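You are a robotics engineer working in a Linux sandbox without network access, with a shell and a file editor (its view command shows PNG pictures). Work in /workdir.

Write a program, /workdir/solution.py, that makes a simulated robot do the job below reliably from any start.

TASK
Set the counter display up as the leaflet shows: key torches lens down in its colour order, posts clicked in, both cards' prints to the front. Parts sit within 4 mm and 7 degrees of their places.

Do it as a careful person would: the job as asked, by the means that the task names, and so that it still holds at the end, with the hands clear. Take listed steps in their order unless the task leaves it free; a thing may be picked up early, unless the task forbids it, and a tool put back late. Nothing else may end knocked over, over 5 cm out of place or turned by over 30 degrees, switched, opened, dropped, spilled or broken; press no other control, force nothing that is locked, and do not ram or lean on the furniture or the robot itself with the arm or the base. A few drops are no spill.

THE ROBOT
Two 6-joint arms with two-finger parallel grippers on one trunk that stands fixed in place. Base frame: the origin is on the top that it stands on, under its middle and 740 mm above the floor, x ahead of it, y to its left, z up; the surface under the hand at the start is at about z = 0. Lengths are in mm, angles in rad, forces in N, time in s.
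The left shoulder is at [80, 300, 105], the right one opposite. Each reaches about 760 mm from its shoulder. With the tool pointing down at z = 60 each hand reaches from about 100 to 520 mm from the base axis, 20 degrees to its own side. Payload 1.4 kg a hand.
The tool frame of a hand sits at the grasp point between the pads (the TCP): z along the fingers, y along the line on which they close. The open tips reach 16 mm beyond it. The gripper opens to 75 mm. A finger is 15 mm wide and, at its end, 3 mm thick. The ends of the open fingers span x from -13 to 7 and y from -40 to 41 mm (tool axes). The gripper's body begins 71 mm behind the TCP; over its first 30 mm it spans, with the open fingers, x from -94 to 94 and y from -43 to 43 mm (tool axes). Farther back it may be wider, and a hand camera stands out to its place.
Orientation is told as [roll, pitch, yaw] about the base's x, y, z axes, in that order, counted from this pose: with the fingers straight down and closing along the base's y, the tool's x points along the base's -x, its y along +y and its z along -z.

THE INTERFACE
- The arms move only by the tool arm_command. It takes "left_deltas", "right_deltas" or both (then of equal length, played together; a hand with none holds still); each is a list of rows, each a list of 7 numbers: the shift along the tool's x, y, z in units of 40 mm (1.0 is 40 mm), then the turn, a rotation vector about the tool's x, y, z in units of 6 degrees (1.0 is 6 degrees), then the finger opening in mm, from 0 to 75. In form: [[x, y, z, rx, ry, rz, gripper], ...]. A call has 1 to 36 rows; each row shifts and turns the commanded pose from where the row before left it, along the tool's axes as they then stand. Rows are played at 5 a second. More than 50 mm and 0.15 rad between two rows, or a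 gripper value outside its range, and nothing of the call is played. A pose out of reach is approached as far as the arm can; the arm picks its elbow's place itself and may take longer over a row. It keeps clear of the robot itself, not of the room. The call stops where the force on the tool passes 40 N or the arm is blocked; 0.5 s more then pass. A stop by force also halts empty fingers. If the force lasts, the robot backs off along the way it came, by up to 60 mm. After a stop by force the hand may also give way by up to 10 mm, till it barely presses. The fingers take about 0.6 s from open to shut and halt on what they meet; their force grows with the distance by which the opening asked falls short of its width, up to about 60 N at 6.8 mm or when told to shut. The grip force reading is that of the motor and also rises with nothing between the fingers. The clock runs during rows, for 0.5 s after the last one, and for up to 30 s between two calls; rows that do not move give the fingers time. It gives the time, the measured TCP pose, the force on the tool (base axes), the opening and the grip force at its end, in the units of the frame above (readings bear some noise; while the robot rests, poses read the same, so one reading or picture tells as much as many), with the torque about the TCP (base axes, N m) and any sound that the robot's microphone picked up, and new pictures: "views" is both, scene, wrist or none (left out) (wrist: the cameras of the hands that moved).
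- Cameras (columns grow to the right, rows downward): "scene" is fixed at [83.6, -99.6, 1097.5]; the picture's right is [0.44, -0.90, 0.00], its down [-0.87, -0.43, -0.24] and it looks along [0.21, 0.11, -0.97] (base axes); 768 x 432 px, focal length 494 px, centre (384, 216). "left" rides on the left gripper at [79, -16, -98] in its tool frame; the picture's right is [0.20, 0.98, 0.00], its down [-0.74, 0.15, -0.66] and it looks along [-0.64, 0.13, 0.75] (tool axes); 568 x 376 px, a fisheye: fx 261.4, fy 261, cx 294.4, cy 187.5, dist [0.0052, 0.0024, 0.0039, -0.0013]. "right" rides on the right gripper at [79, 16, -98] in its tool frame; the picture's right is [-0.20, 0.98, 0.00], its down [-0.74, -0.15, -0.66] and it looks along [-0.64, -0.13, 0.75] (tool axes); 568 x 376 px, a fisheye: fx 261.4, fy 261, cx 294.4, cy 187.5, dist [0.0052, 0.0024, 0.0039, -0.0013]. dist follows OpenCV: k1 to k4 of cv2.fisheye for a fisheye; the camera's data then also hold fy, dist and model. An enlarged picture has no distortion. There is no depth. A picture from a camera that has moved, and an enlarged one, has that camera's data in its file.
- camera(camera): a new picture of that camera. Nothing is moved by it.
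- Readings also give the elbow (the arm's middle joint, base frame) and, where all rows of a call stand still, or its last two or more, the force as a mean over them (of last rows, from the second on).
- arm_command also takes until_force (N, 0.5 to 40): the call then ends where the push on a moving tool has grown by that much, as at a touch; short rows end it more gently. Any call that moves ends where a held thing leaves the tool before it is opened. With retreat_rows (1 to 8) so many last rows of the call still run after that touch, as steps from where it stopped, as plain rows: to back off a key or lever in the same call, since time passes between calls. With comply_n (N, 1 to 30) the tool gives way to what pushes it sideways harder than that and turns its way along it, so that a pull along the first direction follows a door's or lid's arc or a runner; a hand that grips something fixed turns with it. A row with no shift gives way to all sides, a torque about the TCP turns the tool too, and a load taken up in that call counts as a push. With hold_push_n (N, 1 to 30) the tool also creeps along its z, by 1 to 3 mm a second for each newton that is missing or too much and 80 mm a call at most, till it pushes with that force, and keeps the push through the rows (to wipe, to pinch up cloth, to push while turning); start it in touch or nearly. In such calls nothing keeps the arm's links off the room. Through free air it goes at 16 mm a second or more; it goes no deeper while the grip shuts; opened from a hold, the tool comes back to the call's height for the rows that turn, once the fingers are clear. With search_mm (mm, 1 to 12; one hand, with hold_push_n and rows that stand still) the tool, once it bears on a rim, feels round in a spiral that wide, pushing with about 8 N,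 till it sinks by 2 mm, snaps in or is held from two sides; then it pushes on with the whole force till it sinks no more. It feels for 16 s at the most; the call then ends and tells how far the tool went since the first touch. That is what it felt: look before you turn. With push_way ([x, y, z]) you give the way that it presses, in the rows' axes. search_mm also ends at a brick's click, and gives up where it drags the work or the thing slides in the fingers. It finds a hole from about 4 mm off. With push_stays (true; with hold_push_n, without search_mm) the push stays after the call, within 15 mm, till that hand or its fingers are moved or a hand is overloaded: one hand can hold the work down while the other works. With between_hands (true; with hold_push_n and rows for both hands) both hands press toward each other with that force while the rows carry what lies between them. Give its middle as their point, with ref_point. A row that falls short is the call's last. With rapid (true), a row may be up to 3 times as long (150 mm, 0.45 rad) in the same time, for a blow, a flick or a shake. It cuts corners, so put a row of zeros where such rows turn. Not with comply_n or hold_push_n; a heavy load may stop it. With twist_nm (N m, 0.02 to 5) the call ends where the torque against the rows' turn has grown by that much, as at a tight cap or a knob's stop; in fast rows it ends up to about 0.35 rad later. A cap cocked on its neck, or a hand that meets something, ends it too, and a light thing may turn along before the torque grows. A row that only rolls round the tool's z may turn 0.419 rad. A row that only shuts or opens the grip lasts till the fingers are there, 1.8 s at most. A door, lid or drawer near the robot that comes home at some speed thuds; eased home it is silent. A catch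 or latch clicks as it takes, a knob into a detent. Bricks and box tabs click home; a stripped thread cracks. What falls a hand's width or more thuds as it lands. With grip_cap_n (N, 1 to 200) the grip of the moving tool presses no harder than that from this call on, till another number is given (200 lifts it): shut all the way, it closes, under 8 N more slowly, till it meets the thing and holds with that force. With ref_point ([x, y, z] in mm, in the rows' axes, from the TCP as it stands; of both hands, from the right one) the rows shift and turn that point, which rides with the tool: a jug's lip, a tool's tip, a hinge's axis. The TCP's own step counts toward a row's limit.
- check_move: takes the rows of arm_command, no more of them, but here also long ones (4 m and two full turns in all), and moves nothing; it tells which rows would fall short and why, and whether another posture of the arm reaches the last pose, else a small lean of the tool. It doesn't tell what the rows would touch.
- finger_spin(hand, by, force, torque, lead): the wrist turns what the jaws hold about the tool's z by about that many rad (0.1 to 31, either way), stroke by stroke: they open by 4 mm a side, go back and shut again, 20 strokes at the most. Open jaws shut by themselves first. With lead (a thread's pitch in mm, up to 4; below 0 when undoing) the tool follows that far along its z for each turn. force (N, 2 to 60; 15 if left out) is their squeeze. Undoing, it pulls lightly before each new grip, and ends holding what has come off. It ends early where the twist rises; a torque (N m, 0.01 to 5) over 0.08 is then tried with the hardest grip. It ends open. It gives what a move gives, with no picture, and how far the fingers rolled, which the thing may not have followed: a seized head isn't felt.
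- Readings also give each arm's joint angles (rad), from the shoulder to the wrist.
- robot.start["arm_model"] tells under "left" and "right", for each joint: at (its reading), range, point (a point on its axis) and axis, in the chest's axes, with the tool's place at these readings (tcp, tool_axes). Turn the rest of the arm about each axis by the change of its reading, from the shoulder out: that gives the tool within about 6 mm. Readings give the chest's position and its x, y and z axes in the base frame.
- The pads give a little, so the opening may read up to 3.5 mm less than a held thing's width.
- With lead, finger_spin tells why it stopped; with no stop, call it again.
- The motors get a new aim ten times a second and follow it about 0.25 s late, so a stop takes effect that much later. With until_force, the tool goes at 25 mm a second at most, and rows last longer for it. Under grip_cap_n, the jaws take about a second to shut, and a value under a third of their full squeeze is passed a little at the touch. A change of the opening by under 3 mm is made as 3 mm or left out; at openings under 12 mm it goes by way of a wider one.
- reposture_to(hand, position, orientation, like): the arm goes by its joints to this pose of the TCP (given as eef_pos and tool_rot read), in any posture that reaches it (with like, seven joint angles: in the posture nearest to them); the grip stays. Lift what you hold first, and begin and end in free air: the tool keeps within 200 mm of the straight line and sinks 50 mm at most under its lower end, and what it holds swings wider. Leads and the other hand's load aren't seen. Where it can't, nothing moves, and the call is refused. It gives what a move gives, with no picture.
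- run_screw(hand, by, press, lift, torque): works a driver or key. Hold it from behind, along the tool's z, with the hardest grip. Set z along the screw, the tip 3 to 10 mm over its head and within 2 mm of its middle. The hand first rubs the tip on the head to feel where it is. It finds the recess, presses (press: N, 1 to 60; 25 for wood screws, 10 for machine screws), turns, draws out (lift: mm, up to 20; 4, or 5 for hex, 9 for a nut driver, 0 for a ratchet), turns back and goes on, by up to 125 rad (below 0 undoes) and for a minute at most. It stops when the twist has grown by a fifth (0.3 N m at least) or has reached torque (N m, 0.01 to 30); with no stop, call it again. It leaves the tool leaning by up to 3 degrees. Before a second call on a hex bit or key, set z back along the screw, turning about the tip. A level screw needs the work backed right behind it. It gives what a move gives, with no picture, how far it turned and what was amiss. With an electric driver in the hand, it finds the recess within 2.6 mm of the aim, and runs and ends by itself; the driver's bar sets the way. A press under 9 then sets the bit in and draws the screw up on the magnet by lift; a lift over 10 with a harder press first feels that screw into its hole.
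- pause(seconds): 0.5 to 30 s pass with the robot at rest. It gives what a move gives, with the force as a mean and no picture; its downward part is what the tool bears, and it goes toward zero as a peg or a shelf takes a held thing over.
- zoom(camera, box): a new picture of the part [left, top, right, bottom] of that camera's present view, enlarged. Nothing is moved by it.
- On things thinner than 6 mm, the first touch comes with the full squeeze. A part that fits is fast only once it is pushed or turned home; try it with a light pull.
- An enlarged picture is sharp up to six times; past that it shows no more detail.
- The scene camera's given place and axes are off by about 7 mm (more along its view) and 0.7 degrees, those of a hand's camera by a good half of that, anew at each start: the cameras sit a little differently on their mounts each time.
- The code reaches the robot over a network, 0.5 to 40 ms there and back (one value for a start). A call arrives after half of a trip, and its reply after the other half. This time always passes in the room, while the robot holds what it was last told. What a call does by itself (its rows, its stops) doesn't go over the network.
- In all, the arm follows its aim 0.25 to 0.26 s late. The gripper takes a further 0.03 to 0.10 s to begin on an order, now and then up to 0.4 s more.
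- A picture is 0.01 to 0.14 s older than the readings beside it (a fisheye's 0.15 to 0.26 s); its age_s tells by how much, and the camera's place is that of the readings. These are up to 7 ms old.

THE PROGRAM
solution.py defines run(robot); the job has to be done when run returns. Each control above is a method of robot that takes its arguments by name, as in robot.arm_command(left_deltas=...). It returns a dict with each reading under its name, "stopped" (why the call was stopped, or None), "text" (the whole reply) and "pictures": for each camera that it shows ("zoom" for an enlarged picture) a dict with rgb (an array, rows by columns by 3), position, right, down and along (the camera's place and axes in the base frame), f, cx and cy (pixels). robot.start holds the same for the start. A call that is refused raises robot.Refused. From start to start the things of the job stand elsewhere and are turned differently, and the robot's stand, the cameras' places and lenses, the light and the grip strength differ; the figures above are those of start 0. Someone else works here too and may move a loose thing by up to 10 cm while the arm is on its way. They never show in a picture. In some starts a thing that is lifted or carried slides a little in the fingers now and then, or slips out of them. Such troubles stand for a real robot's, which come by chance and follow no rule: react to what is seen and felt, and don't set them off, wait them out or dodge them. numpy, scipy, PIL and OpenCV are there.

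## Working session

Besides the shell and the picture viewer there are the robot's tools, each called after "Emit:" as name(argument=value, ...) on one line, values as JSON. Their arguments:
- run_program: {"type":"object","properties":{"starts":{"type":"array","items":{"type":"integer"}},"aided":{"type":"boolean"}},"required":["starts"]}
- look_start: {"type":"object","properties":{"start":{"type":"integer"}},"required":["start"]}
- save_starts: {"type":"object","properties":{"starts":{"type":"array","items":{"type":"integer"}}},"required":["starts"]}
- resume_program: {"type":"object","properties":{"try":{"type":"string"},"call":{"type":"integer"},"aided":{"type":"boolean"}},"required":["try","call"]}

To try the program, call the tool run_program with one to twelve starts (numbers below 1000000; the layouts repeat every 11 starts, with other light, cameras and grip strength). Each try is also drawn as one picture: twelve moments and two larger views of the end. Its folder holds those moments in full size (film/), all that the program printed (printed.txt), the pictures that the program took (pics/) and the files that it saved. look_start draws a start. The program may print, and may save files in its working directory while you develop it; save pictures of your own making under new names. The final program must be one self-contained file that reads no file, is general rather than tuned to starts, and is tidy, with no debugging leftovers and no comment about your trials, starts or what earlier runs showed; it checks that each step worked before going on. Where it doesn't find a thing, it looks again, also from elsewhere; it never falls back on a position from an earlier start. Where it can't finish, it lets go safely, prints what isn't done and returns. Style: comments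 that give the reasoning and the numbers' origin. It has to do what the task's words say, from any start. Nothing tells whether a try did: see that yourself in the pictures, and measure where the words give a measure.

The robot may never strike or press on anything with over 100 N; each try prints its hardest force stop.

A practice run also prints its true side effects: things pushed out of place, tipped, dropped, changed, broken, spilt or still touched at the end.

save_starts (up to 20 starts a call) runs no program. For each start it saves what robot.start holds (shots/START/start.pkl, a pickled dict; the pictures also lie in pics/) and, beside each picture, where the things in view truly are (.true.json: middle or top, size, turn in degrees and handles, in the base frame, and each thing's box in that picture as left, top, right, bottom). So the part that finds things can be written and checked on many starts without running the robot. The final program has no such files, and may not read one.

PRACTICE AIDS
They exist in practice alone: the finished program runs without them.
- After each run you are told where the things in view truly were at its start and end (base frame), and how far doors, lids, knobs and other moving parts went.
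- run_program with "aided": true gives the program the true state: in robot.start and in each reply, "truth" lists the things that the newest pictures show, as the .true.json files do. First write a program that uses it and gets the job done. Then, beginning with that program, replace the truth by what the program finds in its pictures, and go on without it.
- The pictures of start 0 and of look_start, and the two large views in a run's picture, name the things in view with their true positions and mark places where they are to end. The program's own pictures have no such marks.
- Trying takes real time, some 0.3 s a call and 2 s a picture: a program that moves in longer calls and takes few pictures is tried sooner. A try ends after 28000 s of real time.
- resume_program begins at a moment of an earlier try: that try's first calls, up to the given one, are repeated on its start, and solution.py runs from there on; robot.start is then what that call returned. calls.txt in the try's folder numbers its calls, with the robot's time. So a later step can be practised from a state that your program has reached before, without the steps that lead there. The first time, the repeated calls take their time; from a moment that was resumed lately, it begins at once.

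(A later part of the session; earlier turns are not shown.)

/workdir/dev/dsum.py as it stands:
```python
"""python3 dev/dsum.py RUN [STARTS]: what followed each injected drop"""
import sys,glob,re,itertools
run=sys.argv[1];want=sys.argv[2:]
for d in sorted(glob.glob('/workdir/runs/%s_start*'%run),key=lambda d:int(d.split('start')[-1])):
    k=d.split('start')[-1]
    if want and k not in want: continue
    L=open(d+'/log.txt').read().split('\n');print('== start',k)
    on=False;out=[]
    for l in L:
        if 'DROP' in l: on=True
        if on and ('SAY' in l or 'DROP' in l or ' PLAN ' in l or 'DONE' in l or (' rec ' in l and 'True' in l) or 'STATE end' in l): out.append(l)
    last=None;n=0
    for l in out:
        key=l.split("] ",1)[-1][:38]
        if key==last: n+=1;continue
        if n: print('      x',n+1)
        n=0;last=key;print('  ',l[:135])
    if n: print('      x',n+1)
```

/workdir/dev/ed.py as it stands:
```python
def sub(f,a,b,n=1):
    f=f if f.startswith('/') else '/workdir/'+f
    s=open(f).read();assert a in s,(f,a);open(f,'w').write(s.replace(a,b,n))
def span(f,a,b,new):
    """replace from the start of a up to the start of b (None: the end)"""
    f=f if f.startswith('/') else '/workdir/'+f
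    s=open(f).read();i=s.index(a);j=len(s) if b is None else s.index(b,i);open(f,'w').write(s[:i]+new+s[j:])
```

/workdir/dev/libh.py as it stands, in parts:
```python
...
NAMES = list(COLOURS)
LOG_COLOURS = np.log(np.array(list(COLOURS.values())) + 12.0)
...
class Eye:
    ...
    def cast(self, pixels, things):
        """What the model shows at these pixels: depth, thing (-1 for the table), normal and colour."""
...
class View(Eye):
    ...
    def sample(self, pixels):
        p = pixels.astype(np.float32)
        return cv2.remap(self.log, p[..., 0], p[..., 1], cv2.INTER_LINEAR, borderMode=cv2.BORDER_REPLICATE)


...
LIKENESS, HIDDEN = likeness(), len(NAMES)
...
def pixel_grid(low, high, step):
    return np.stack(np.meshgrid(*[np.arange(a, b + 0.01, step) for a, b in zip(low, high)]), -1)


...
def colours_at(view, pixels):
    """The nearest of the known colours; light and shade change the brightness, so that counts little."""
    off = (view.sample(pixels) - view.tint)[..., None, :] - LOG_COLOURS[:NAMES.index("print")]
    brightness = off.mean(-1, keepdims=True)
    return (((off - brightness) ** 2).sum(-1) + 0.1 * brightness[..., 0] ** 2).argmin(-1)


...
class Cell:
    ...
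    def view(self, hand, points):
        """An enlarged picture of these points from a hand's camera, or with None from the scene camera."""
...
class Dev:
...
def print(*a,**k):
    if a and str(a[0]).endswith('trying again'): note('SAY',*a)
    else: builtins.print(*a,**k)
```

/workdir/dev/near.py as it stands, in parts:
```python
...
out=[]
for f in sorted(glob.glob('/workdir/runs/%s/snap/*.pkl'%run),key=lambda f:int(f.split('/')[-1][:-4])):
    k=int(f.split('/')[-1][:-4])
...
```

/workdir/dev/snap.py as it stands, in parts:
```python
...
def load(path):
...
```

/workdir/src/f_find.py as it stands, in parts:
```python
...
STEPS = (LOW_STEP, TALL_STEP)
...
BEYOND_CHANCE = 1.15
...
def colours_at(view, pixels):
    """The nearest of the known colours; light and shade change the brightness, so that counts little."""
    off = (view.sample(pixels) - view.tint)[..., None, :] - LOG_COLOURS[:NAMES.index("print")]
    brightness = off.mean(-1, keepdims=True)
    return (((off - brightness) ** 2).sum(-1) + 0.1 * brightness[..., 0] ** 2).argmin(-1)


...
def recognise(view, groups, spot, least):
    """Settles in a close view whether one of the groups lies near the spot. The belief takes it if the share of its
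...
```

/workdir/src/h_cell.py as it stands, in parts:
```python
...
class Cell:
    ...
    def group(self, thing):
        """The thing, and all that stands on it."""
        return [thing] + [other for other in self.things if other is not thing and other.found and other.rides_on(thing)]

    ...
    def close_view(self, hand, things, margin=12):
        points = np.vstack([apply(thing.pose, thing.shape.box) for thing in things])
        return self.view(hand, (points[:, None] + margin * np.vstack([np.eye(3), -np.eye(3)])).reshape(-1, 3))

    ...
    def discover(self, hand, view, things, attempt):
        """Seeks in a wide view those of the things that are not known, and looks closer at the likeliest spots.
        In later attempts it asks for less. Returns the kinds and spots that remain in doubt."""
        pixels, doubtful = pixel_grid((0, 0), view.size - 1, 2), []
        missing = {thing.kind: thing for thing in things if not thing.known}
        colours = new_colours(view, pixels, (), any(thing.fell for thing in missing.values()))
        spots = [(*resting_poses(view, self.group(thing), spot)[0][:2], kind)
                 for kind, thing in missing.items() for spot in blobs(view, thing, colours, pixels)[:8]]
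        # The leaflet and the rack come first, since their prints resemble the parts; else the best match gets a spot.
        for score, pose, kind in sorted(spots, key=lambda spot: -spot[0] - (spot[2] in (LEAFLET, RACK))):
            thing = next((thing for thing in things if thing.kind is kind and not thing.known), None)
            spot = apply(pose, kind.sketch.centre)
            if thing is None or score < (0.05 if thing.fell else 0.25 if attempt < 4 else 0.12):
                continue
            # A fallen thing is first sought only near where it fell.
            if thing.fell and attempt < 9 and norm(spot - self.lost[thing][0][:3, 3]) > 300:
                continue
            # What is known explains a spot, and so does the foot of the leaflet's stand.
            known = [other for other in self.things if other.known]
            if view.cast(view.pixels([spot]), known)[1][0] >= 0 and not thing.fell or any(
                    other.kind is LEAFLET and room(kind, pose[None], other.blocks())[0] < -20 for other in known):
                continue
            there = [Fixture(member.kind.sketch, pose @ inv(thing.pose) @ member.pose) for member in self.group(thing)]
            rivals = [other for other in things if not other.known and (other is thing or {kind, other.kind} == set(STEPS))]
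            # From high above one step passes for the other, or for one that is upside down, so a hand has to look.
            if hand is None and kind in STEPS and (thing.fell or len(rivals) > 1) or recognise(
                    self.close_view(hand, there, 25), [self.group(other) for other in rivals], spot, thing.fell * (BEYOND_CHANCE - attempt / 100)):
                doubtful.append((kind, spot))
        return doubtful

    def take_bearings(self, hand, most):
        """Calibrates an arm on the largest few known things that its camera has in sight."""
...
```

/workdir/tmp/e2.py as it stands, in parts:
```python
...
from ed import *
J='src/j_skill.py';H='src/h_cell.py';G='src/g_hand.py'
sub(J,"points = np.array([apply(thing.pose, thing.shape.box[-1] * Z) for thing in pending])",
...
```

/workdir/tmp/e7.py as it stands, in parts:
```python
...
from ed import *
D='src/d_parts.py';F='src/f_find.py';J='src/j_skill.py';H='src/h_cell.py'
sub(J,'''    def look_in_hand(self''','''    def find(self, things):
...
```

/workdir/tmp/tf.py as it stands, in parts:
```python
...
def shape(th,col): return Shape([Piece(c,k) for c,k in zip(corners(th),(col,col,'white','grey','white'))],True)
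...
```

View /workdir/dev/v.png

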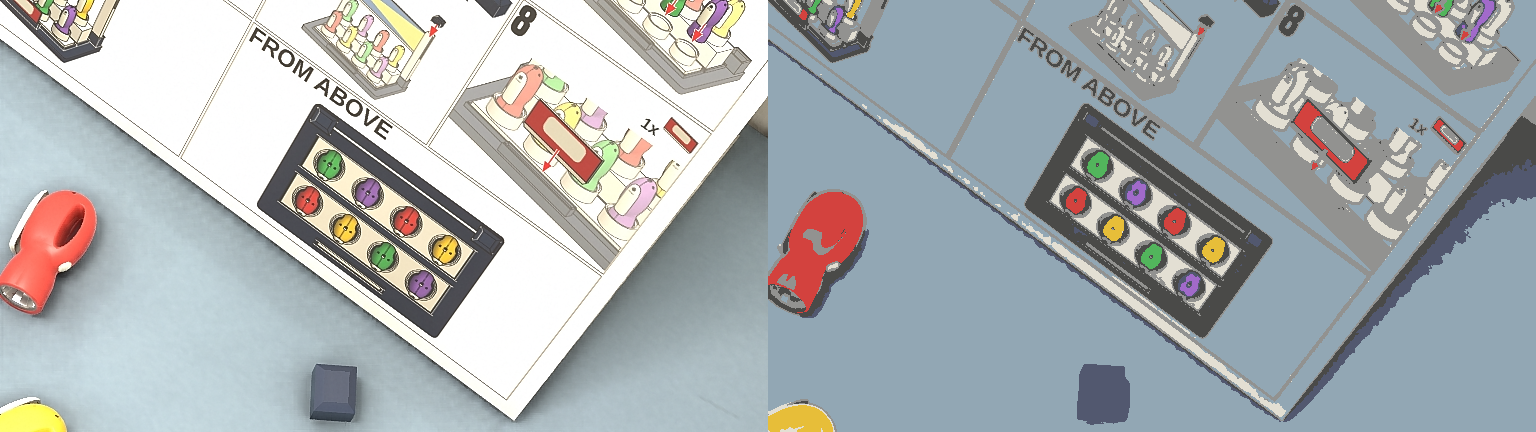

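```bash
cd /workdir; cat > tmp/t8.py <<'E'
import sys;sys.path.insert(0,'dev')
from snap import *
import glob
Dev.quiet=True
def new(view,pixels):
    seen=view.sample(pixels)[...,None,:]
    off=seen-view.tint-LOG_COLOURS[:NAMES.index("print")]
    off=np.where(seen>np.log(250+12),off.max(-1,keepdims=True),off)
    b=off.mean(-1,keepdims=True)
    return (((off-b)**2).sum(-1)+0.1*b[...,0]**2).argmin(-1)
rng=np.random.default_rng(0)
for run in sorted(glob.glob('runs/03[78]_start*')+glob.glob('runs/041_start*')):
    fs=sorted(glob.glob(run+'/snap/*.pkl'))
    if len(fs)<40: continue
    res={}
    for f in fs[10:34:3]+list(rng.choice(fs[34:],10)):
        c,v=load(f);px=pixel_grid((2,2),v.size-3,6)
        _,owner,_,shown=v.cast(px.reshape(-1,2),v.scene)
        ok=np.array([b in c.things for b in v.scene]+[False])[owner]
        a,b=colours_at(v,px).ravel(),new(v,px).ravel()
        clip=(v.sample(px).reshape(-1,3)>np.log(262)).any(1)
        r=res.setdefault(Dev.cam,[0,0,0,0,0,None]);r[0]+=ok.sum();r[1]+=LIKENESS[shown,a][ok].sum();r[2]+=LIKENESS[shown,b][ok].sum();r[3]+=clip[ok].sum();r[4]+=((a==0)&(b!=0)&(owner<0)).sum();r[5]=np.round(v.tint,2)
    print(run[5:],' | '.join('%s %.2f>%.2f clip %.2f lost %d %s'%(k[0],r[1]/max(r[0],1),r[2]/max(r[0],1),r[3]/max(r[0],1),r[4],r[5]) for k,r in sorted(res.items())))
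E
time python3 tmp/t8.py
```

```text
037_start132 l 0.69>0.69 clip 0.00 lost 0 0.0 | r 0.66>0.66 clip 0.05 lost 0 [0.08 0.05 0.01] | s 0.80>0.81 clip 0.34 lost 0 [0.21 0.21 0.19]
037_start133 l 0.73>0.74 clip 0.04 lost 0 0.0 | r 0.48>0.48 clip 0.01 lost 0 [0.08 0.07 0.09] | s 0.80>0.80 clip 0.00 lost 0 [0.08 0.04 0.02]
037_start134 l 0.77>0.79 clip 0.15 lost 0 0.0 | r 0.55>0.56 clip 0.06 lost 0 [0.17 0.19 0.22] | s 0.80>0.83 clip 0.49 lost 0 [0.05 0.02 0.01]
037_start135 l 0.51>0.51 clip 0.13 lost 0 [0.16 0.16 0.15] | r 0.66>0.67 clip 0.03 lost 0 [0.09 0.07 0.05] | s 0.79>0.79 clip 0.01 lost 0 [0.18 0.17 0.15]
037_start136 l 0.74>0.74 clip 0.12 lost 0 [-0.03 -0.04 -0.04] | r 0.60>0.60 clip 0.00 lost 0 [-0.03 -0.02 -0.03] | s 0.83>0.83 clip 0.00 lost 0 [0.04 0.05 0.04]
037_start137 l 0.80>0.80 clip 0.00 lost 0 [0.06 0.06 0.05] | r 0.67>0.67 clip 0.17 lost 0 0.0 | s 0.78>0.82 clip 0.20 lost 0 [0.2  0.22 0.21]
037_start138 l 0.81>0.81 clip 0.01 lost 0 [ 0.01 -0.01 -0.05] | r 0.62>0.63 clip 0.03 lost 0 [0.12 0.1  0.06] | s 0.89>0.89 clip 0.16 lost 0 [0.09 0.15 0.19]
037_start139 l 0.63>0.63 clip 0.02 lost 0 [0.14 0.12 0.1 ] | r 0.78>0.78 clip 0.00 lost 0 [-0.16 -0.18 -0.2 ] | s 0.85>0.85 clip 0.08 lost 0 [-0.01 -0.04 -0.08]
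037_start140 l 0.81>0.81 clip 0.00 lost 0 [-0.24 -0.25 -0.28] | r 0.66>0.66 clip 0.03 lost 0 [0.19 0.17 0.13] | s 0.88>0.89 clip 0.20 lost 0 [0.17 0.13 0.17]
037_start141 l 0.82>0.82 clip 0.02 lost 0 [ 0.01 -0.   -0.03] | r 0.52>0.53 clip 0.04 lost 0 [0.15 0.11 0.08] | s 0.82>0.82 clip 0.10 lost 0 [0.09 0.06 0.03]
037_start142 l 0.82>0.82 clip 0.00 lost 0 0.0 | r 0.57>0.57 clip 0.00 lost 0 [-0.04 -0.03 -0.04] | s 0.82>0.84 clip 0.10 lost 0 [0.04 0.02 0.02]
038_start143 l 0.84>0.84 clip 0.06 lost 0 0.0 | r 0.73>0.73 clip 0.14 lost 0 [ 0.   -0.04 -0.07] | s 0.82>0.82 clip 0.00 lost 0 [-0.07 -0.03 -0.  ]
038_start144 l 0.61>0.61 clip 0.00 lost 0 0.0 | r 0.47>0.47 clip 0.03 lost 0 [0.11 0.13 0.15] | s 0.82>0.82 clip 0.22 lost 0 [0.15 0.16 0.19]
038_start145 l 0.51>0.51 clip 0.00 lost 0 [0.15 0.15 0.14] | r 0.58>0.58 clip 0.01 lost 0 [0.04 0.04 0.04] | s 0.88>0.88 clip 0.34 lost 0 [0.07 0.06 0.05]
038_start146 l 0.77>0.78 clip 0.08 lost 0 0.0 | r 0.67>0.67 clip 0.01 lost 0 [-0.03 -0.05 -0.07] | s 0.82>0.85 clip 0.32 lost 6 [ 0.08  0.02 -0.03]
038_start147 l 0.59>0.60 clip 0.02 lost 0 0.0 | r 0.50>0.51 clip 0.01 lost 1 [0.04 0.05 0.09] | s 0.86>0.87 clip 0.17 lost 0 [0.1  0.13 0.16]
038_start148 l 0.61>0.61 clip 0.00 lost 0 [-0.03 -0.    0.01] | r 0.66>0.66 clip 0.09 lost 0 [0.16 0.17 0.19] | s 0.86>0.86 clip 0.04 lost 0 [0.11 0.12 0.12]
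038_start149 l 0.67>0.69 clip 0.20 lost 0 [0.26 0.3  0.31] | r 0.67>0.68 clip 0.07 lost 0 [ 0.03 -0.01 -0.05] | s 0.81>0.81 clip 0.07 lost 5 [0.12 0.11 0.11]
038_start150 l 0.77>0.77 clip 0.01 lost 0 [-0.   -0.01 -0.  ] | r 0.51>0.51 clip 0.02 lost 0 [0.1 0.1 0.1] | s 0.86>0.86 clip 0.09 lost 0 [-0.04 -0.11 -0.13]
038_start151 l 0.59>0.59 clip 0.00 lost 0 [-0.13 -0.1  -0.09] | r 0.62>0.62 clip 0.00 lost 0 [0.11 0.08 0.05] | s 0.80>0.81 clip 0.03 lost 0 [0.14 0.12 0.08]
038_start152 l 0.54>0.54 clip 0.00 lost 0 [-0.1  -0.1  -0.13] | r 0.50>0.50 clip 0.00 lost 0 [0.05 0.03 0.02] | s 0.85>0.86 clip 0.18 lost 0 [0.1  0.08 0.09]
038_start153 l 0.78>0.78 clip 0.16 lost 0 [0.07 0.08 0.09] | r 0.61>0.61 clip 0.02 lost 0 [ 0.1   0.03 -0.  ] | s 0.76>0.76 clip 0.01 lost 0 [0.12 0.12 0.11]
038_start159 l 0.63>0.64 clip 0.11 lost 0 0.0 | r 0.64>0.65 clip 0.02 lost 0 [0.13 0.1  0.07] | s 0.83>0.83 clip 0.43 lost 2 [0.36 0.32 0.3 ]
041_start22 l 0.82>0.83 clip 0.07 lost 0 0.0 | r 0.75>0.76 clip 0.08 lost 0 [0.16 0.17 0.16] | s 0.81>0.82 clip 0.24 lost 0 [0.14 0.13 0.13]
041_start23 l 0.48>0.50 clip 0.30 lost 0 [-0.01  0.    0.  ] | r 0.66>0.67 clip 0.06 lost 0 [0.15 0.11 0.08] | s 0.80>0.80 clip 0.00 lost 0 [0.06 0.06 0.04]
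041_start24 l 0.82>0.83 clip 0.04 lost 0 [0.03 0.04 0.03] | r 0.69>0.69 clip 0.01 lost 0 [0.11 0.08 0.04] | s 0.80>0.80 clip 0.06 lost 0 [-0.11 -0.16 -0.19]
041_start25 l 0.82>0.82 clip 0.00 lost 0 0.0 | r 0.81>0.81 clip 0.01 lost 0 [-0.09 -0.13 -0.15] | s 0.80>0.80 clip 0.00 lost 0 [ 0.04  0.02 -0.  ]
041_start26 l 0.68>0.68 clip 0.01 lost 0 [ 0.05  0.01 -0.01] | r 0.45>0.45 clip 0.00 lost 0 [0.03 0.03 0.03] | s 0.84>0.84 clip 0.05 lost 0 [-0.1  -0.09 -0.09]
041_start27 l 0.86>0.86 clip 0.03 lost 0 0.0 | r 0.59>0.59 clip 0.08 lost 0 [0.09 0.08 0.07] | s 0.79>0.82 clip 0.25 lost 0 [0.15 0.14 0.13]
041_start28 l 0.57>0.58 clip 0.28 lost 0 [-0.02 -0.04 -0.03] | r 0.52>0.52 clip 0.00 lost 0 [0.07 0.09 0.1 ] | s 0.82>0.82 clip 0.03 lost 0 [-0.09 -0.08 -0.09]
041_start29 l 0.89>0.89 clip 0.00 lost 0 [0.07 0.06 0.04] | r 0.60>0.67 clip 0.28 lost 0 [0.12 0.11 0.1 ] | s 0.73>0.78 clip 0.14 lost 6703 [0.35 0.31 0.27]
041_start30 l 0.82>0.82 clip 0.00 lost 0 [0.18 0.18 0.18] | r 0.64>0.64 clip 0.04 lost 0 [0.11 0.14 0.15] | s 0.61>0.63 clip 0.08 lost 0 [0.17 0.14 0.11]
041_start31 l 0.57>0.57 clip 0.00 lost 0 [0.11 0.13 0.12] | r 0.63>0.63 clip 0.05 lost 0 [-0.09 -0.1  -0.13] | s 0.72>0.72 clip 0.03 lost 0 [0.02 0.02 0.  ]
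041_start32 l 0.83>0.83 clip 0.00 lost 0 [-0.18 -0.18 -0.21] | r 0.55>0.55 clip 0.13 lost 0 [0.18 0.17 0.15] | s 0.83>0.85 clip 0.18 lost 0 [0.06 0.04 0.02]
real	0m30.959s
user	0m40.637s
sys	0m0.680s
```

```bash
cd /workdir; cat src/j_skill.py
```

```text
# ----------------------------------------------------------------------------
# Taking, handing over and setting in
# ----------------------------------------------------------------------------
class Worker(Cell):
    def confirm(self, hand, thing):
        """Looks whether a thing, and what it stands on, is still where the plan has it."""
        loose, before = thing.stack[0], thing.pose
        if self.in_sight(hand, loose) > 0.15:
            group = [member for member in self.group(loose) if not member.shape.smooth or member is loose]
            view = self.close_view(hand, group, 20)
            # If one of the parts on it is amiss, it still shows by itself.
            if not (self.follow(view, group) or len(group) > 1 and self.follow(view, [loose])):
                if loose.parent is None:
                    self.lose(loose)
                raise Trouble(f"the {loose.name} is not where it was")
        distance, angle = apart(before, thing.pose)
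        if distance > 15 or angle > 12 * DEG:
            raise Trouble(f"the {loose.name} has moved")

    def look_over(self, things, least=0.0):
        """Looks from ever new places till each thing is made out where it should be, three times at the most.
        One that was twice in sight and never made out counts as lost. Returns those that were made out."""
        looks, made_out, used = dict.fromkeys(things, 0), set(), []

        def favour(along):
            # The display's rows and the cards show best from the front or the back.
            frontal = np.abs(along @ things[0].stack[0].pose[:3, 1]) if things[0].seat else 0.5
            return (0.5 + frontal) * np.min([np.ones(len(along))] + [norm(along - way, axis=1) for way in used], 0)

        for _ in range(8):
            pending = [thing for thing in looks if looks[thing] < 3]
            if not pending:
                break
            points = np.array([(*thing.centre[:2], apply(thing.pose, thing.shape.box)[:, 2].max()) for thing in pending])
            hand = self.move_to_see([hand for hand in self.hands.values() if hand.held is None], points, np.ones(len(points)), (170, 380), favour)
            used.append(hand.camera.pose[:3, 2])
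            if things[0].seat:
                self.confirm(hand, things[0].stack[0])
            for thing in pending:
                # A card that is seen edge on tells nothing, nor does a part that is far off.
                sides, sight = np.ptp(thing.shape.box, axis=0), hand.camera.pose[:3, 3] - thing.centre
                breadth = np.abs(unit(sight) @ thing.pose[:3, :3]) @ (sides.min() / sides)
                if self.in_sight(hand, thing) > 0.35 and breadth > 0.25 and norm(sight) < 520:
                    looks[thing] += 1
                    if self.follow(self.close_view(hand, [thing]), [thing], least):
                        made_out.add(thing)
                        looks[thing] += 3 * (thing.seat is None or all(np.less(thing.seat.miss(thing), (3, 5 * DEG))))
        missing = [thing for thing in things if looks[thing] > 1 and thing not in made_out]
        for thing in missing:
            thing.fell |= thing.seat is not None
            self.lose(thing)
        if missing:
            raise Trouble("not seen in its place: " + ", ".join(thing.name for thing in missing))
        return made_out

    def find(self, things, failures):
        """Seeks those that are not known. What has fallen may lie in so many ways that it has to show in a second
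        view too; if it does not, it is sought on round where it fell."""
        fallen = {thing: self.lost[thing] for thing in things if thing.fell and not thing.known}
        self.search(things, hands_first=failures % 2 == 0 and failures > 0)
        for thing, zone in fallen.items():
            with contextlib.suppress(Trouble):
                if self.look_over([thing], BEYOND_CHANCE - 0.1 - 0.04 * failures):
                    continue
            thing.found, self.lost[thing] = False, zone
            raise Trouble(f"what was taken for the {thing.name} does not show in a second view")

    def look_in_hand(self, hand):
        return self.follow(self.close_view(hand, [hand.held]), [hand.held])

    def grip(self, hand, thing, grasp):
        """Comes to a grasp in stages, with a look at each, and shuts the fingers on the thing."""
        (tool, width, opening, _), seat = grasp, thing.seat
        q, obstacles = hand.posture(thing.pose @ tool)[None], Obstacles(self.fixed_blocks() + self.thing_blocks([thing]))
        opening = max((opening, released(width)), key=lambda opening: min(hand.clearance(q, obstacles, opening, True)[0], 3))
        way = hand.way_out(thing.pose @ tool, opening)
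        hand.travel(hand.posture(moved(thing.pose @ tool, way)), opening)
        self.confirm(hand, thing)
        hand.settle(moved(thing.pose @ tool, 0.5 * way), 1.5)
        view = self.close_view(hand, [thing])
        if not self.follow(view, thing.stack):
            self.confirm(hand, thing)
        if len(thing.stack) > 1:
            self.follow(view, [thing])
        edgewise = thing.kind in (HEADER, PRICE) and width > 10
        try:
            # In free air a hand misses by 6 mm at the first go and by 2 mm at the second.
            for _ in range(2):
                hand.settle(thing.pose @ tool, 0.8, tries=2)
                if apart(hand.pose, thing.pose @ tool)[0] > 6:
                    raise Trouble(f"the fingers meet something on their way to the {thing.name}")
            if edgewise:
                # A card's edges are thinner than the heights are known, so the fingertips go down on what it lies on.
                hand.glide(thing.pose @ shift(y=5 * np.sign(tool[1, 2]) - apply(tool, TIP * Z)[1]) @ tool, pace=3, free=False)
            slip = to_vector(inv(hand.pose) @ thing.pose @ tool)
            # A card is pinched only lightly from edge to edge, lest it buckle.
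            hand.jaws(0, 18 if edgewise else thing.kind.squeeze)
            # The pads give, so the opening reads up to 3.5 mm under the width.
            if not max(width - 5, 0.6) < hand.opening < width + 2.5:
                raise Trouble(f"the fingers shut to {hand.opening:.0f} mm on the {thing.name}, not to {width:.0f} mm")
        except Trouble:
            # Fingers that stayed round the thing would take it along unawares.
            hand.droop[:] = 0
            hand.glide(hand.pose, free=False)
            hand.jaws(opening)
            hand.glide(moved(hand.pose, way))
            if self.other(hand).held is not thing:
                # A neighbour may have rolled or been moved into the way.
                near = [other for other in self.things if other.found and other.parent is None and norm(other.centre - thing.centre) < 150]
                self.look_over([thing] + [other for other in near if other is not thing and other.kind not in (LEAFLET, RACK, BASE)])
            raise
        self.origins.setdefault(thing, thing.pose)
        # The pads have centred the thing and turned it flat against them.
        thing.put(hand.pose @ from_vector(slip * (1, 0, 1, 0, 1, 0)) @ inv(tool), SLID / 3, SLID, hand, hand.pose)
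        hand.held, hand.held_width, hand.failures, hand.seats = thing, hand.opening, 0, {seat} - {None}

    def take(self, hand, thing, grasp):
        rise = thing.seat.depth + 15 if thing.seat else 30
        self.grip(hand, thing, grasp)
        hand.glide(moved(hand.pose, rise * Z), pace=8)
        self.look_in_hand(hand)

    def let_go(self, hand):
        """Opens and draws back. The command is first set to where the hand is, so that it does not spring."""
        opening = released(hand.held_width + 1)
        hand.held = None
        hand.glide(hand.pose, free=False)
        hand.jaws(opening)
        hand.back_out()

    def hand_over(self, giver, pose, grasp):
        thing = giver.held
        giver.travel(giver.posture(pose @ inv(thing.local)))
        self.look_in_hand(giver)
        giver.settle(pose @ inv(thing.local), 2)
        taker = self.other(giver)
        self.grip(taker, thing, grasp)
        self.let_go(giver)
        self.look_in_hand(taker)

    def second_eye(self, hand, points, final, rays):
        """Brings the other hand's camera to look across these rays of sight, along which depth is judged poorly.
        Failing that, the scene camera (None) may have a free view."""

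        def favour(along):
            # A white part shows better against the table than against the wall.
            across = np.min([norm(np.cross(along, ray), axis=1) for ray in rays], 0)
            return (across - 0.3) * (1 - 0.6 * along[:, 2].clip(-0.4, 0))

        for distances in ((170, 340), (340, 560)):
            try:
                return [self.move_to_see([self.other(hand)], points, np.ones(len(points)), distances, favour, hand.blocks(final))]
            except NoWay:
                continue
        return [None] if self.in_sight(None, hand.held) > 0.5 else []

    def sight(self, eyes, thing, seat, points):
        """Pictures that show a thing and its seat together. For each in which the thing is made out, tells by
        how much it corrected the thing's place over the seat."""
        corrections = []
        for eye in eyes:
            before = inv(seat.pose) @ thing.pose
            view = self.view(eye, np.vstack([points, apply(thing.pose, thing.shape.box)]))
            self.follow(view, seat.parent.stack + list(seat.guides))
            if self.follow(view, [thing]):
                corrections.append(apart(before, inv(seat.pose) @ thing.pose)[0])
        return corrections

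    def lower(self, hand, seat, twin, eyes, points, offset):
        """Lines the held thing up over the seat's mouth and lowers it. Tells whether it went all the way down."""
        thing = hand.held

        def tool(height, aside=np.zeros(3)):
            return moved(seat.pose @ shift(*offset, height) @ twin @ inv(thing.local), aside)

        def left():
            return (inv(seat.pose) @ thing.pose)[2, 3]

        for look, (gap, near) in enumerate([(6, 1.2)] + 3 * [(3, 0.6)]):
            hand.settle(tool(seat.depth + gap), near, thing.local[:3, 3])
            corrections = self.sight(eyes, thing, seat, points)
            if not corrections:
                raise Trouble(f"the {thing.name} can't be made out in the hand")
            if look and max(corrections) < 3:
                break
        else:
            raise Trouble(f"the pictures disagree on where the {thing.name} is")
        hand.settle(tool(seat.depth + 2), 0.5, thing.local[:3, 3])
        for height in np.arange(seat.depth - 6, 0, -15):
            hand.glide(tool(height), pace=5, free=False)
            if left() > height + 5:
                return False
        # The soft arm presses with some 0.4 N for each mm of overshoot; a small circle helps the chamfers.
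        for over, radius in ((2, 0), (5, 0), (5, 1.5)):
            for angle in range(0, 361 if radius else 1, 90):
                hand.glide(tool(-over, radius * level(angle)), pace=5, free=False)
                if left() < seat.catch + 1.3:
                    return True
        # What has passed the mouth this far has met the bottom, and was believed a little too high.
        return left() < seat.catch + min(4, 0.3 * seat.depth)

    def set_in(self, hand, seat, twin):
        thing = hand.held
        hand.seats.add(seat)
        hovers = hand.posture(moved(seat.pose @ twin @ inv(thing.local), np.outer(seat.depth + np.array([40, 30, 20, 12]), Z)))
        hand.travel(hovers[np.minimum(leeway(hovers), 0.08).argmax()])
        self.confirm(hand, seat.parent)
        self.look_in_hand(hand)
        (x, y, _), top = thing.shape.box[-1], seat.depth
        points = apply(seat.pose, box((-x - 12, x + 12), (-y - 12, y + 12), (top - 5, top + 15)))
        hand.settle(seat.pose @ shift(z=top + 10) @ twin @ inv(thing.local), 2, thing.local[:3, 3])
        mouth = apply(seat.pose, box((-x, 0, x), (-y, 0, y), (top + 2, top + 15)))
        rays, self.snapped = [unit(mouth.mean(0) - hand.camera.pose[:3, 3])], False
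        hand.failures += 1  # till it lets go
        # The chamfers catch 2 mm. A miss is first looked at from elsewhere, then tried beside the place shown.
        for offset in [(0, 0), (0, 0)] + [(2.5, 0), (0, 2.5), (-2.5, 0), (0, -2.5)] * (hand.failures > 1):
            if not any(offset):
                eyes = self.second_eye(hand, mouth, hand.posture(seat.pose @ twin @ inv(thing.local)), rays) + [hand]
                rays.append(unit(mouth.mean(0) - self.other(hand).camera.pose[:3, 3]))
            went_in = False
            try:
                went_in = self.lower(hand, seat, twin, eyes, points, offset)
            finally:
                if not (went_in or hand.emptied()):
                    hand.glide(moved(hand.pose, (top + 8 - (inv(seat.pose) @ thing.pose)[2, 3]) * Z), pace=6, free=False)
            if went_in:
                break
        else:
            raise Trouble(f"the {thing.name} does not go into its seat")
        self.release_in(hand, seat)
        if not self.sight(eyes, thing, seat, points):
            self.look_over([thing])

    def release_in(self, hand, seat):
        """Presses the held thing home if the seat has a catch, and leaves it there."""
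        thing = hand.held
        if seat.catch:
            self.press_home(hand, seat)
        seat.receive(thing)
        self.let_go(hand)

    def press_home(self, hand, seat):
        """Presses ever harder till the catch is heard. Friction takes a fifth, so the last try is just under 40 N."""
        q, point = hand.q.copy(), hand.held.centre
        hand.jaws(0, 60)
        with contextlib.suppress(Trouble):
            # The robot keeps the arms apart by their commands, which lie far off while one presses.
            hand.make_room(np.array([hand.pressing(q, point, force) for force in (20, 30, 40)]), hand.opening)
        with contextlib.suppress(Trouble):
            for force in np.unique(np.minimum((16, 24, 32, 40, 46), hand.strength(q, point))):
                if not self.snapped:
                    hand.press(q, point, force)
        seat.clicked = self.snapped
        with contextlib.suppress(Trouble):
            hand.press(q, point, 2)

    def press_anew(self, thing, whim):
        """Takes a part that has not clicked in by the grasp in which a hand presses hardest."""
        plan, seat = Plan(self, thing, whim), thing.seat
        costs = {hand: plan.picking(hand) + 3 * plan.weakness(hand, [thing.pose])[0] for hand in self.hands.values()}
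        hand = min(costs, key=lambda hand: costs[hand].min())
        if np.isinf(costs[hand].min()):
            raise NoWay(f"no grasp reaches the {thing.name}")
        self.snapped = False
        self.grip(hand, thing, plan.grasps[costs[hand].argmin()])
        self.release_in(hand, seat)

    def lay_down(self, hand, pose):
        thing = hand.held
        hand.travel(hand.posture(moved(pose @ inv(thing.local), 35 * Z)))
        self.look_in_hand(hand)
        hand.settle(moved(pose @ inv(thing.local), 6 * Z), 1.5)
        self.put_down(hand, pose)

    def put_down(self, hand, pose):
        thing = hand.held
        hand.glide(moved(pose @ inv(thing.local), -2.5 * Z), pace=4, free=False)
        thing.put(on_table(*thing.pose[:2, 3], yaw_of(thing.pose @ inv(pose))) @ shift(*-pose[:2, 3]) @ pose, NUDGED, NUDGED)
        self.let_go(hand)
        self.confirm(hand, thing)

    def fell_into(self, seat, thing):
        """Looks whether a thing that was lost over a seat sits in it."""
        if norm((thing.pose - seat.pose)[:2, 3]) < 60:
            seat.receive(thing)
            with contextlib.suppress(Trouble):
                if thing in self.look_over([thing]) and all(np.less(seat.miss(thing), (5, 12 * DEG))):
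                    # A step that rides on its seat's low rim looks much like one that sits in it, so it is set in anew.
                    thing.seat = None if thing.kind in STEPS else seat
                    return True
        return False

    def recover(self, trouble):
        """After a trouble: what a hand has lost is sought round that place, but first in a seat right under it."""
        print(f"{trouble}; trying again")
        for hand in self.hands.values():
            hand.doubt(self.belief.P, 0.0 if isinstance(trouble, NoWay) else 0.5)
            if hand.held is not None and hand.emptied():
                thing, hand.held = hand.held, None
                thing.fell = True
                # It may still hang on the shut fingers, as a step does when they get in between its cups.
                with contextlib.suppress(Trouble):
                    hand.jaws(released(hand.held_width))
                if not any(self.fell_into(seat, thing) for seat in hand.seats):
                    self.lose(thing)

    def put_all_down(self):
        """Lays whatever a hand holds on the nearest free place."""
        for hand in self.hands.values():
            thing = hand.held
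            if thing is None:
                continue
            rests = self.random.choice(thing.kind.rests, 1200)
            x, y, yaw = self.random.normal(size=(3, 1200)) * self.random.uniform(0, 1, 1200) * [[150], [200], [1.5]]
            poses = on_table(thing.pose[0, 3] + x, thing.pose[1, 3] + y, yaw_of(thing.pose @ inv(rests)) + yaw) @ rests
            plan = Plan(self, thing)
            costs = plan.leaving(hand, poses)[:, -1] + shortfall(room(thing.kind, poses, plan.blocks), 3, 30)
            costs += np.hypot(x, y) / 50 + np.abs(yaw) - 5 * rests[:, 2, :3] @ thing.pose[2, :3]
            if not np.isfinite(costs.min()):
                raise NoWay(f"no place to lay the {thing.name} down")
            self.lay_down(hand, poses[costs.argmin()])

    def start_afresh(self, thing):
        """A part that keeps failing may not lie in the hand as it is believed to: it is laid down and made out anew."""
        with contextlib.suppress(Trouble):
            self.put_all_down()
            thing.fell = True
            self.lose(thing)

    def bring(self, thing, seat):
        """Takes one planned step after another, till the thing is seen to sit in its seat."""
        troubles = 0
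        for step_count in range(40):
            try:
                self.find([part for part in self.things if not part.found], troubles)
                # What has clicked in, or carries other parts, or is shut in by them, is not taken out again.
                bound = seat.clicked or any(len(self.group(part)) > 1 for part in (thing, *seat.guides))
                if seat.holds(thing, 3, 5) or (thing.seat is seat and bound):
                    return
                if thing.seat is seat and seat.catch:
                    self.press_anew(thing, 0.7 * step_count)
                    continue
                hand, step, *details = Plan(self, thing, 0.7 * troubles).next_step(seat)
                if step == "take":
                    self.take(hand, thing, *details)
                else:
                    {"set in": self.set_in, "hand over": self.hand_over, "lay down": self.lay_down}[step](hand, *details)
            except Trouble as trouble:
                troubles += 1
                self.recover(trouble)
                if troubles == 15:
                    break
                # A card is hard to get off the table again.
                if troubles % 5 == 0 and isinstance(thing.parent, Hand) and thing.kind not in (HEADER, PRICE):
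                    self.start_afresh(thing)
        raise Trouble(f"the {thing.name} could not be brought to its place")

    def level_way(self, hand, thing, tool, goal):
        """The height and poses by which a tray goes to a goal: it slides if it can, else it goes low over the parts."""
        obstacles = Obstacles(self.fixed_blocks() + self.thing_blocks([thing]), -np.inf)
        line = hand.frames_at(np.linspace(*hand.posture(np.array([thing.pose, goal]) @ tool), 25))[6] @ inv(tool)
        line = on_table(line[:, 0, 3], line[:, 1, 3], yaw_of(line))
        outward = np.sin(np.linspace(0, np.pi, 25))[:, None] * unit((line[:, :3, 3] - hand.local[:3, 3]) * (1, 1, 0))
        # The rack is held far from its centre of mass, so it can only slide. The way may bow round what is in it.
        for bow, height in itertools.product((0, -50, 50, -100), (0, 48, 72) if thing.kind is BASE else (0,)):
            way = moved(line, bow * outward)
            q = hand.posture(moved(way @ tool, height * Z))
            if leeway(q).min() > 0.02:
                gaps, ramp = hand.clearance(q, obstacles, 30, load=apply(inv(tool), thing.kind.points)), np.arange(25) / 2 - 1
                # Close to an end the way needs no more room than the end itself has.
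                if (gaps > np.clip(np.minimum(gaps[0] + ramp, gaps[-1] + ramp[::-1]), 3 + height / 6, 8 + height / 6)).all():
                    return height, way
        return None

    def best_move(self, thing, poses, costs, whim):
        """The cheapest move to one of these poses: (cost, hand, grasp, goal, level way or None)."""
        plan, best = Plan(self, thing, whim), (np.inf, None, None, None, None)
        poses, costs = poses[np.isfinite(costs)], costs[np.isfinite(costs)]
        for hand in self.hands.values():
            picking = plan.picking(hand)
            plan.costs[hand][np.isinf(picking)] = np.inf
            total, barred = picking + plan.leaving(hand, poses) + costs[:, None], np.zeros(len(picking))
            for _ in range(min(60, np.isfinite(total).sum())):
                # A grasp whose ways turn out to be barred gives place to the others.
                k, g = np.unravel_index((total + 0.2 * barred).argmin(), total.shape)
                cost, total[k, g] = total[k, g], np.inf
                if cost >= best[0]:
                    break
                if thing.kind not in (BASE, RACK):
                    best = (cost, hand, plan.grasps[g], poses[k], None)
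                elif (way := self.level_way(hand, thing, plan.tools[g], poses[k])) and cost + way[0] / 50 < best[0]:
                    best = (cost + way[0] / 50, hand, plan.grasps[g], poses[k], way)
                barred[g] += 1
        return best

    def move(self, thing, hand, grasp, goal, level_way):
        if hand is None:
            raise NoWay(f"no way to move the {thing.name}")
        if level_way is None:
            self.take(hand, thing, grasp)
            self.lay_down(hand, goal)
            return
        height, way = level_way
        self.other(hand).park()
        self.grip(hand, thing, grasp)
        if height:
            hand.settle(moved(way[0] @ inv(thing.local), height * Z), 3, tries=3)
            self.look_in_hand(hand)
        hand.trace(hand.posture(moved(way @ inv(thing.local), (height + 1) * Z)))
        hand.settle(moved(goal @ inv(thing.local), (height > 0) * 10 * Z), 4, tries=2)
        hand.droop[:] = 0
        self.put_down(hand, goal)

    def clear_away(self, thing, wanted, whim):
        """Lays a part elsewhere, turned much as it is, since the blocks in wanted need its place."""
        x, y, yaw = self.random.uniform((130, self.side_wall + 150, -0.6), (480, self.far_left - 100, 0.6), (1200, 3)).T
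        poses = on_table(x, y, yaw) @ shift(*-thing.centre[:2]) @ thing.pose
        costs = shortfall(room(thing.kind, poses, self.fixed_blocks() + self.thing_blocks([thing])), 20, 55)
        costs += shortfall(room(thing.kind, poses, wanted), 60, 110) + np.hypot(x - thing.centre[0], y - thing.centre[1]) / 150
        self.move(thing, *self.best_move(thing, poses, costs, whim)[1:])
```

```bash
cd /workdir; python3 - <<'E'
import sys;sys.path.insert(0,'dev')
from ed import *
sub('src/f_find.py','''    off = (view.sample(pixels) - view.tint)[..., None, :] - LOG_COLOURS[:NAMES.index("print")]
''','''    seen = view.sample(pixels)[..., None, :]
    off = seen - view.tint - LOG_COLOURS[:NAMES.index("print")]
    # An overexposed channel may be any amount brighter than it reads.
    off = np.where(seen > np.log(250 + 12), off.max(-1, keepdims=True), off)
''')
sub('src/h_cell.py','''            # From high above one step passes for the other, or for one that is upside down, so a hand has to look.
            if hand is None and kind in STEPS and (thing.fell or len(rivals) > 1) or recognise(
                    self.close_view(hand, there, 25), [self.group(other) for other in rivals], spot, thing.fell * (BEYOND_CHANCE - attempt / 100)):
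                doubtful.append((kind, spot))
''','''            # From high above one step passes for the other, or for one that is upside down, so a hand has to look.
            # So it has where the scene camera keeps seeing a thing's colours but not its shape.
            if hand is None and kind in STEPS and (thing.fell or len(rivals) > 1) or recognise(
                    self.close_view(hand, there, 25), [self.group(other) for other in rivals], spot,
                    thing.fell * (BEYOND_CHANCE - attempt / 100)) or hand is None and attempt > 11 and not thing.known:
                doubtful.append((kind, spot))
''')
E
python3 dev/dsum.py 041 24 | cut -c1-250 | head -70
```

```text
== start 24
   [88 c173 393s] DROP post (398 -210 99 | 7 0 -27)
   [88 c174 393s] SAY the post has left the right hand; trying again
   [90 c180 439s]   rec scene post [ 297. -133.   39.] True match 0.93 colour 0.94 (436 -123 7 | 90 -0 -73)
   [93 c184 456s] PLAN post right take cost 14.0 at (436 -123 7 | 90 -0 -73) (0 11 113 | 180 -54 -90)
   [96 c196 470s] PLAN post right set in cost 6.6 at (433 -125 34 | 89 -0 -73) 
   [104 c219 515s] DONE post miss 0.1 0.1 vs truth [-4.1  2.2 -0.5] yaw -178.9 tilt 0
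   [104 c219 517s] PLAN post right take cost 9.8 at (523 -569 6 | 0 -0 -92) (-7 0 138 | 180 75 180)
   [106 c228 530s] PLAN post right set in cost 5.3 at (521 -567 40 | 0 0 -92) 
   [106 c229 533s] DROP post (543 -345 110 | 8 0 -40)
   [106 c230 533s] SAY the post has left the right hand; trying again
   [108 c235 555s]   rec scene post [ 472. -292.   41.] True match 0.78 colour 0.94 (460 -277 18 | 79 22 44)
   [111 c239 584s] PLAN post right take cost 18.7 at (469 -282 11 | 75 21 41) (0 13 32 | 0 75 -90)
   [114 c247 618s] PLAN post right hand over cost 13.0 at (466 -282 35 | 77 21 41) 
   [118 c260 660s] PLAN post left hand over cost 6.3 at (117 6 144 | 153 -47 74) 
   [120 c266 682s] SAY the post is not where it was; trying again
   [120 c266 683s] PLAN post left hand over cost 6.3 at (316 25 65 | -30 -29 87) 
   [122 c271 701s] SAY the post is not where it was; trying again
   [122 c271 702s] PLAN post left hand over cost 8.0 at (248 228 119 | -65 -48 -180) 
   [126 c285 737s] PLAN post right set in cost 3.7 at (295 168 64 | -22 -50 113) 
```

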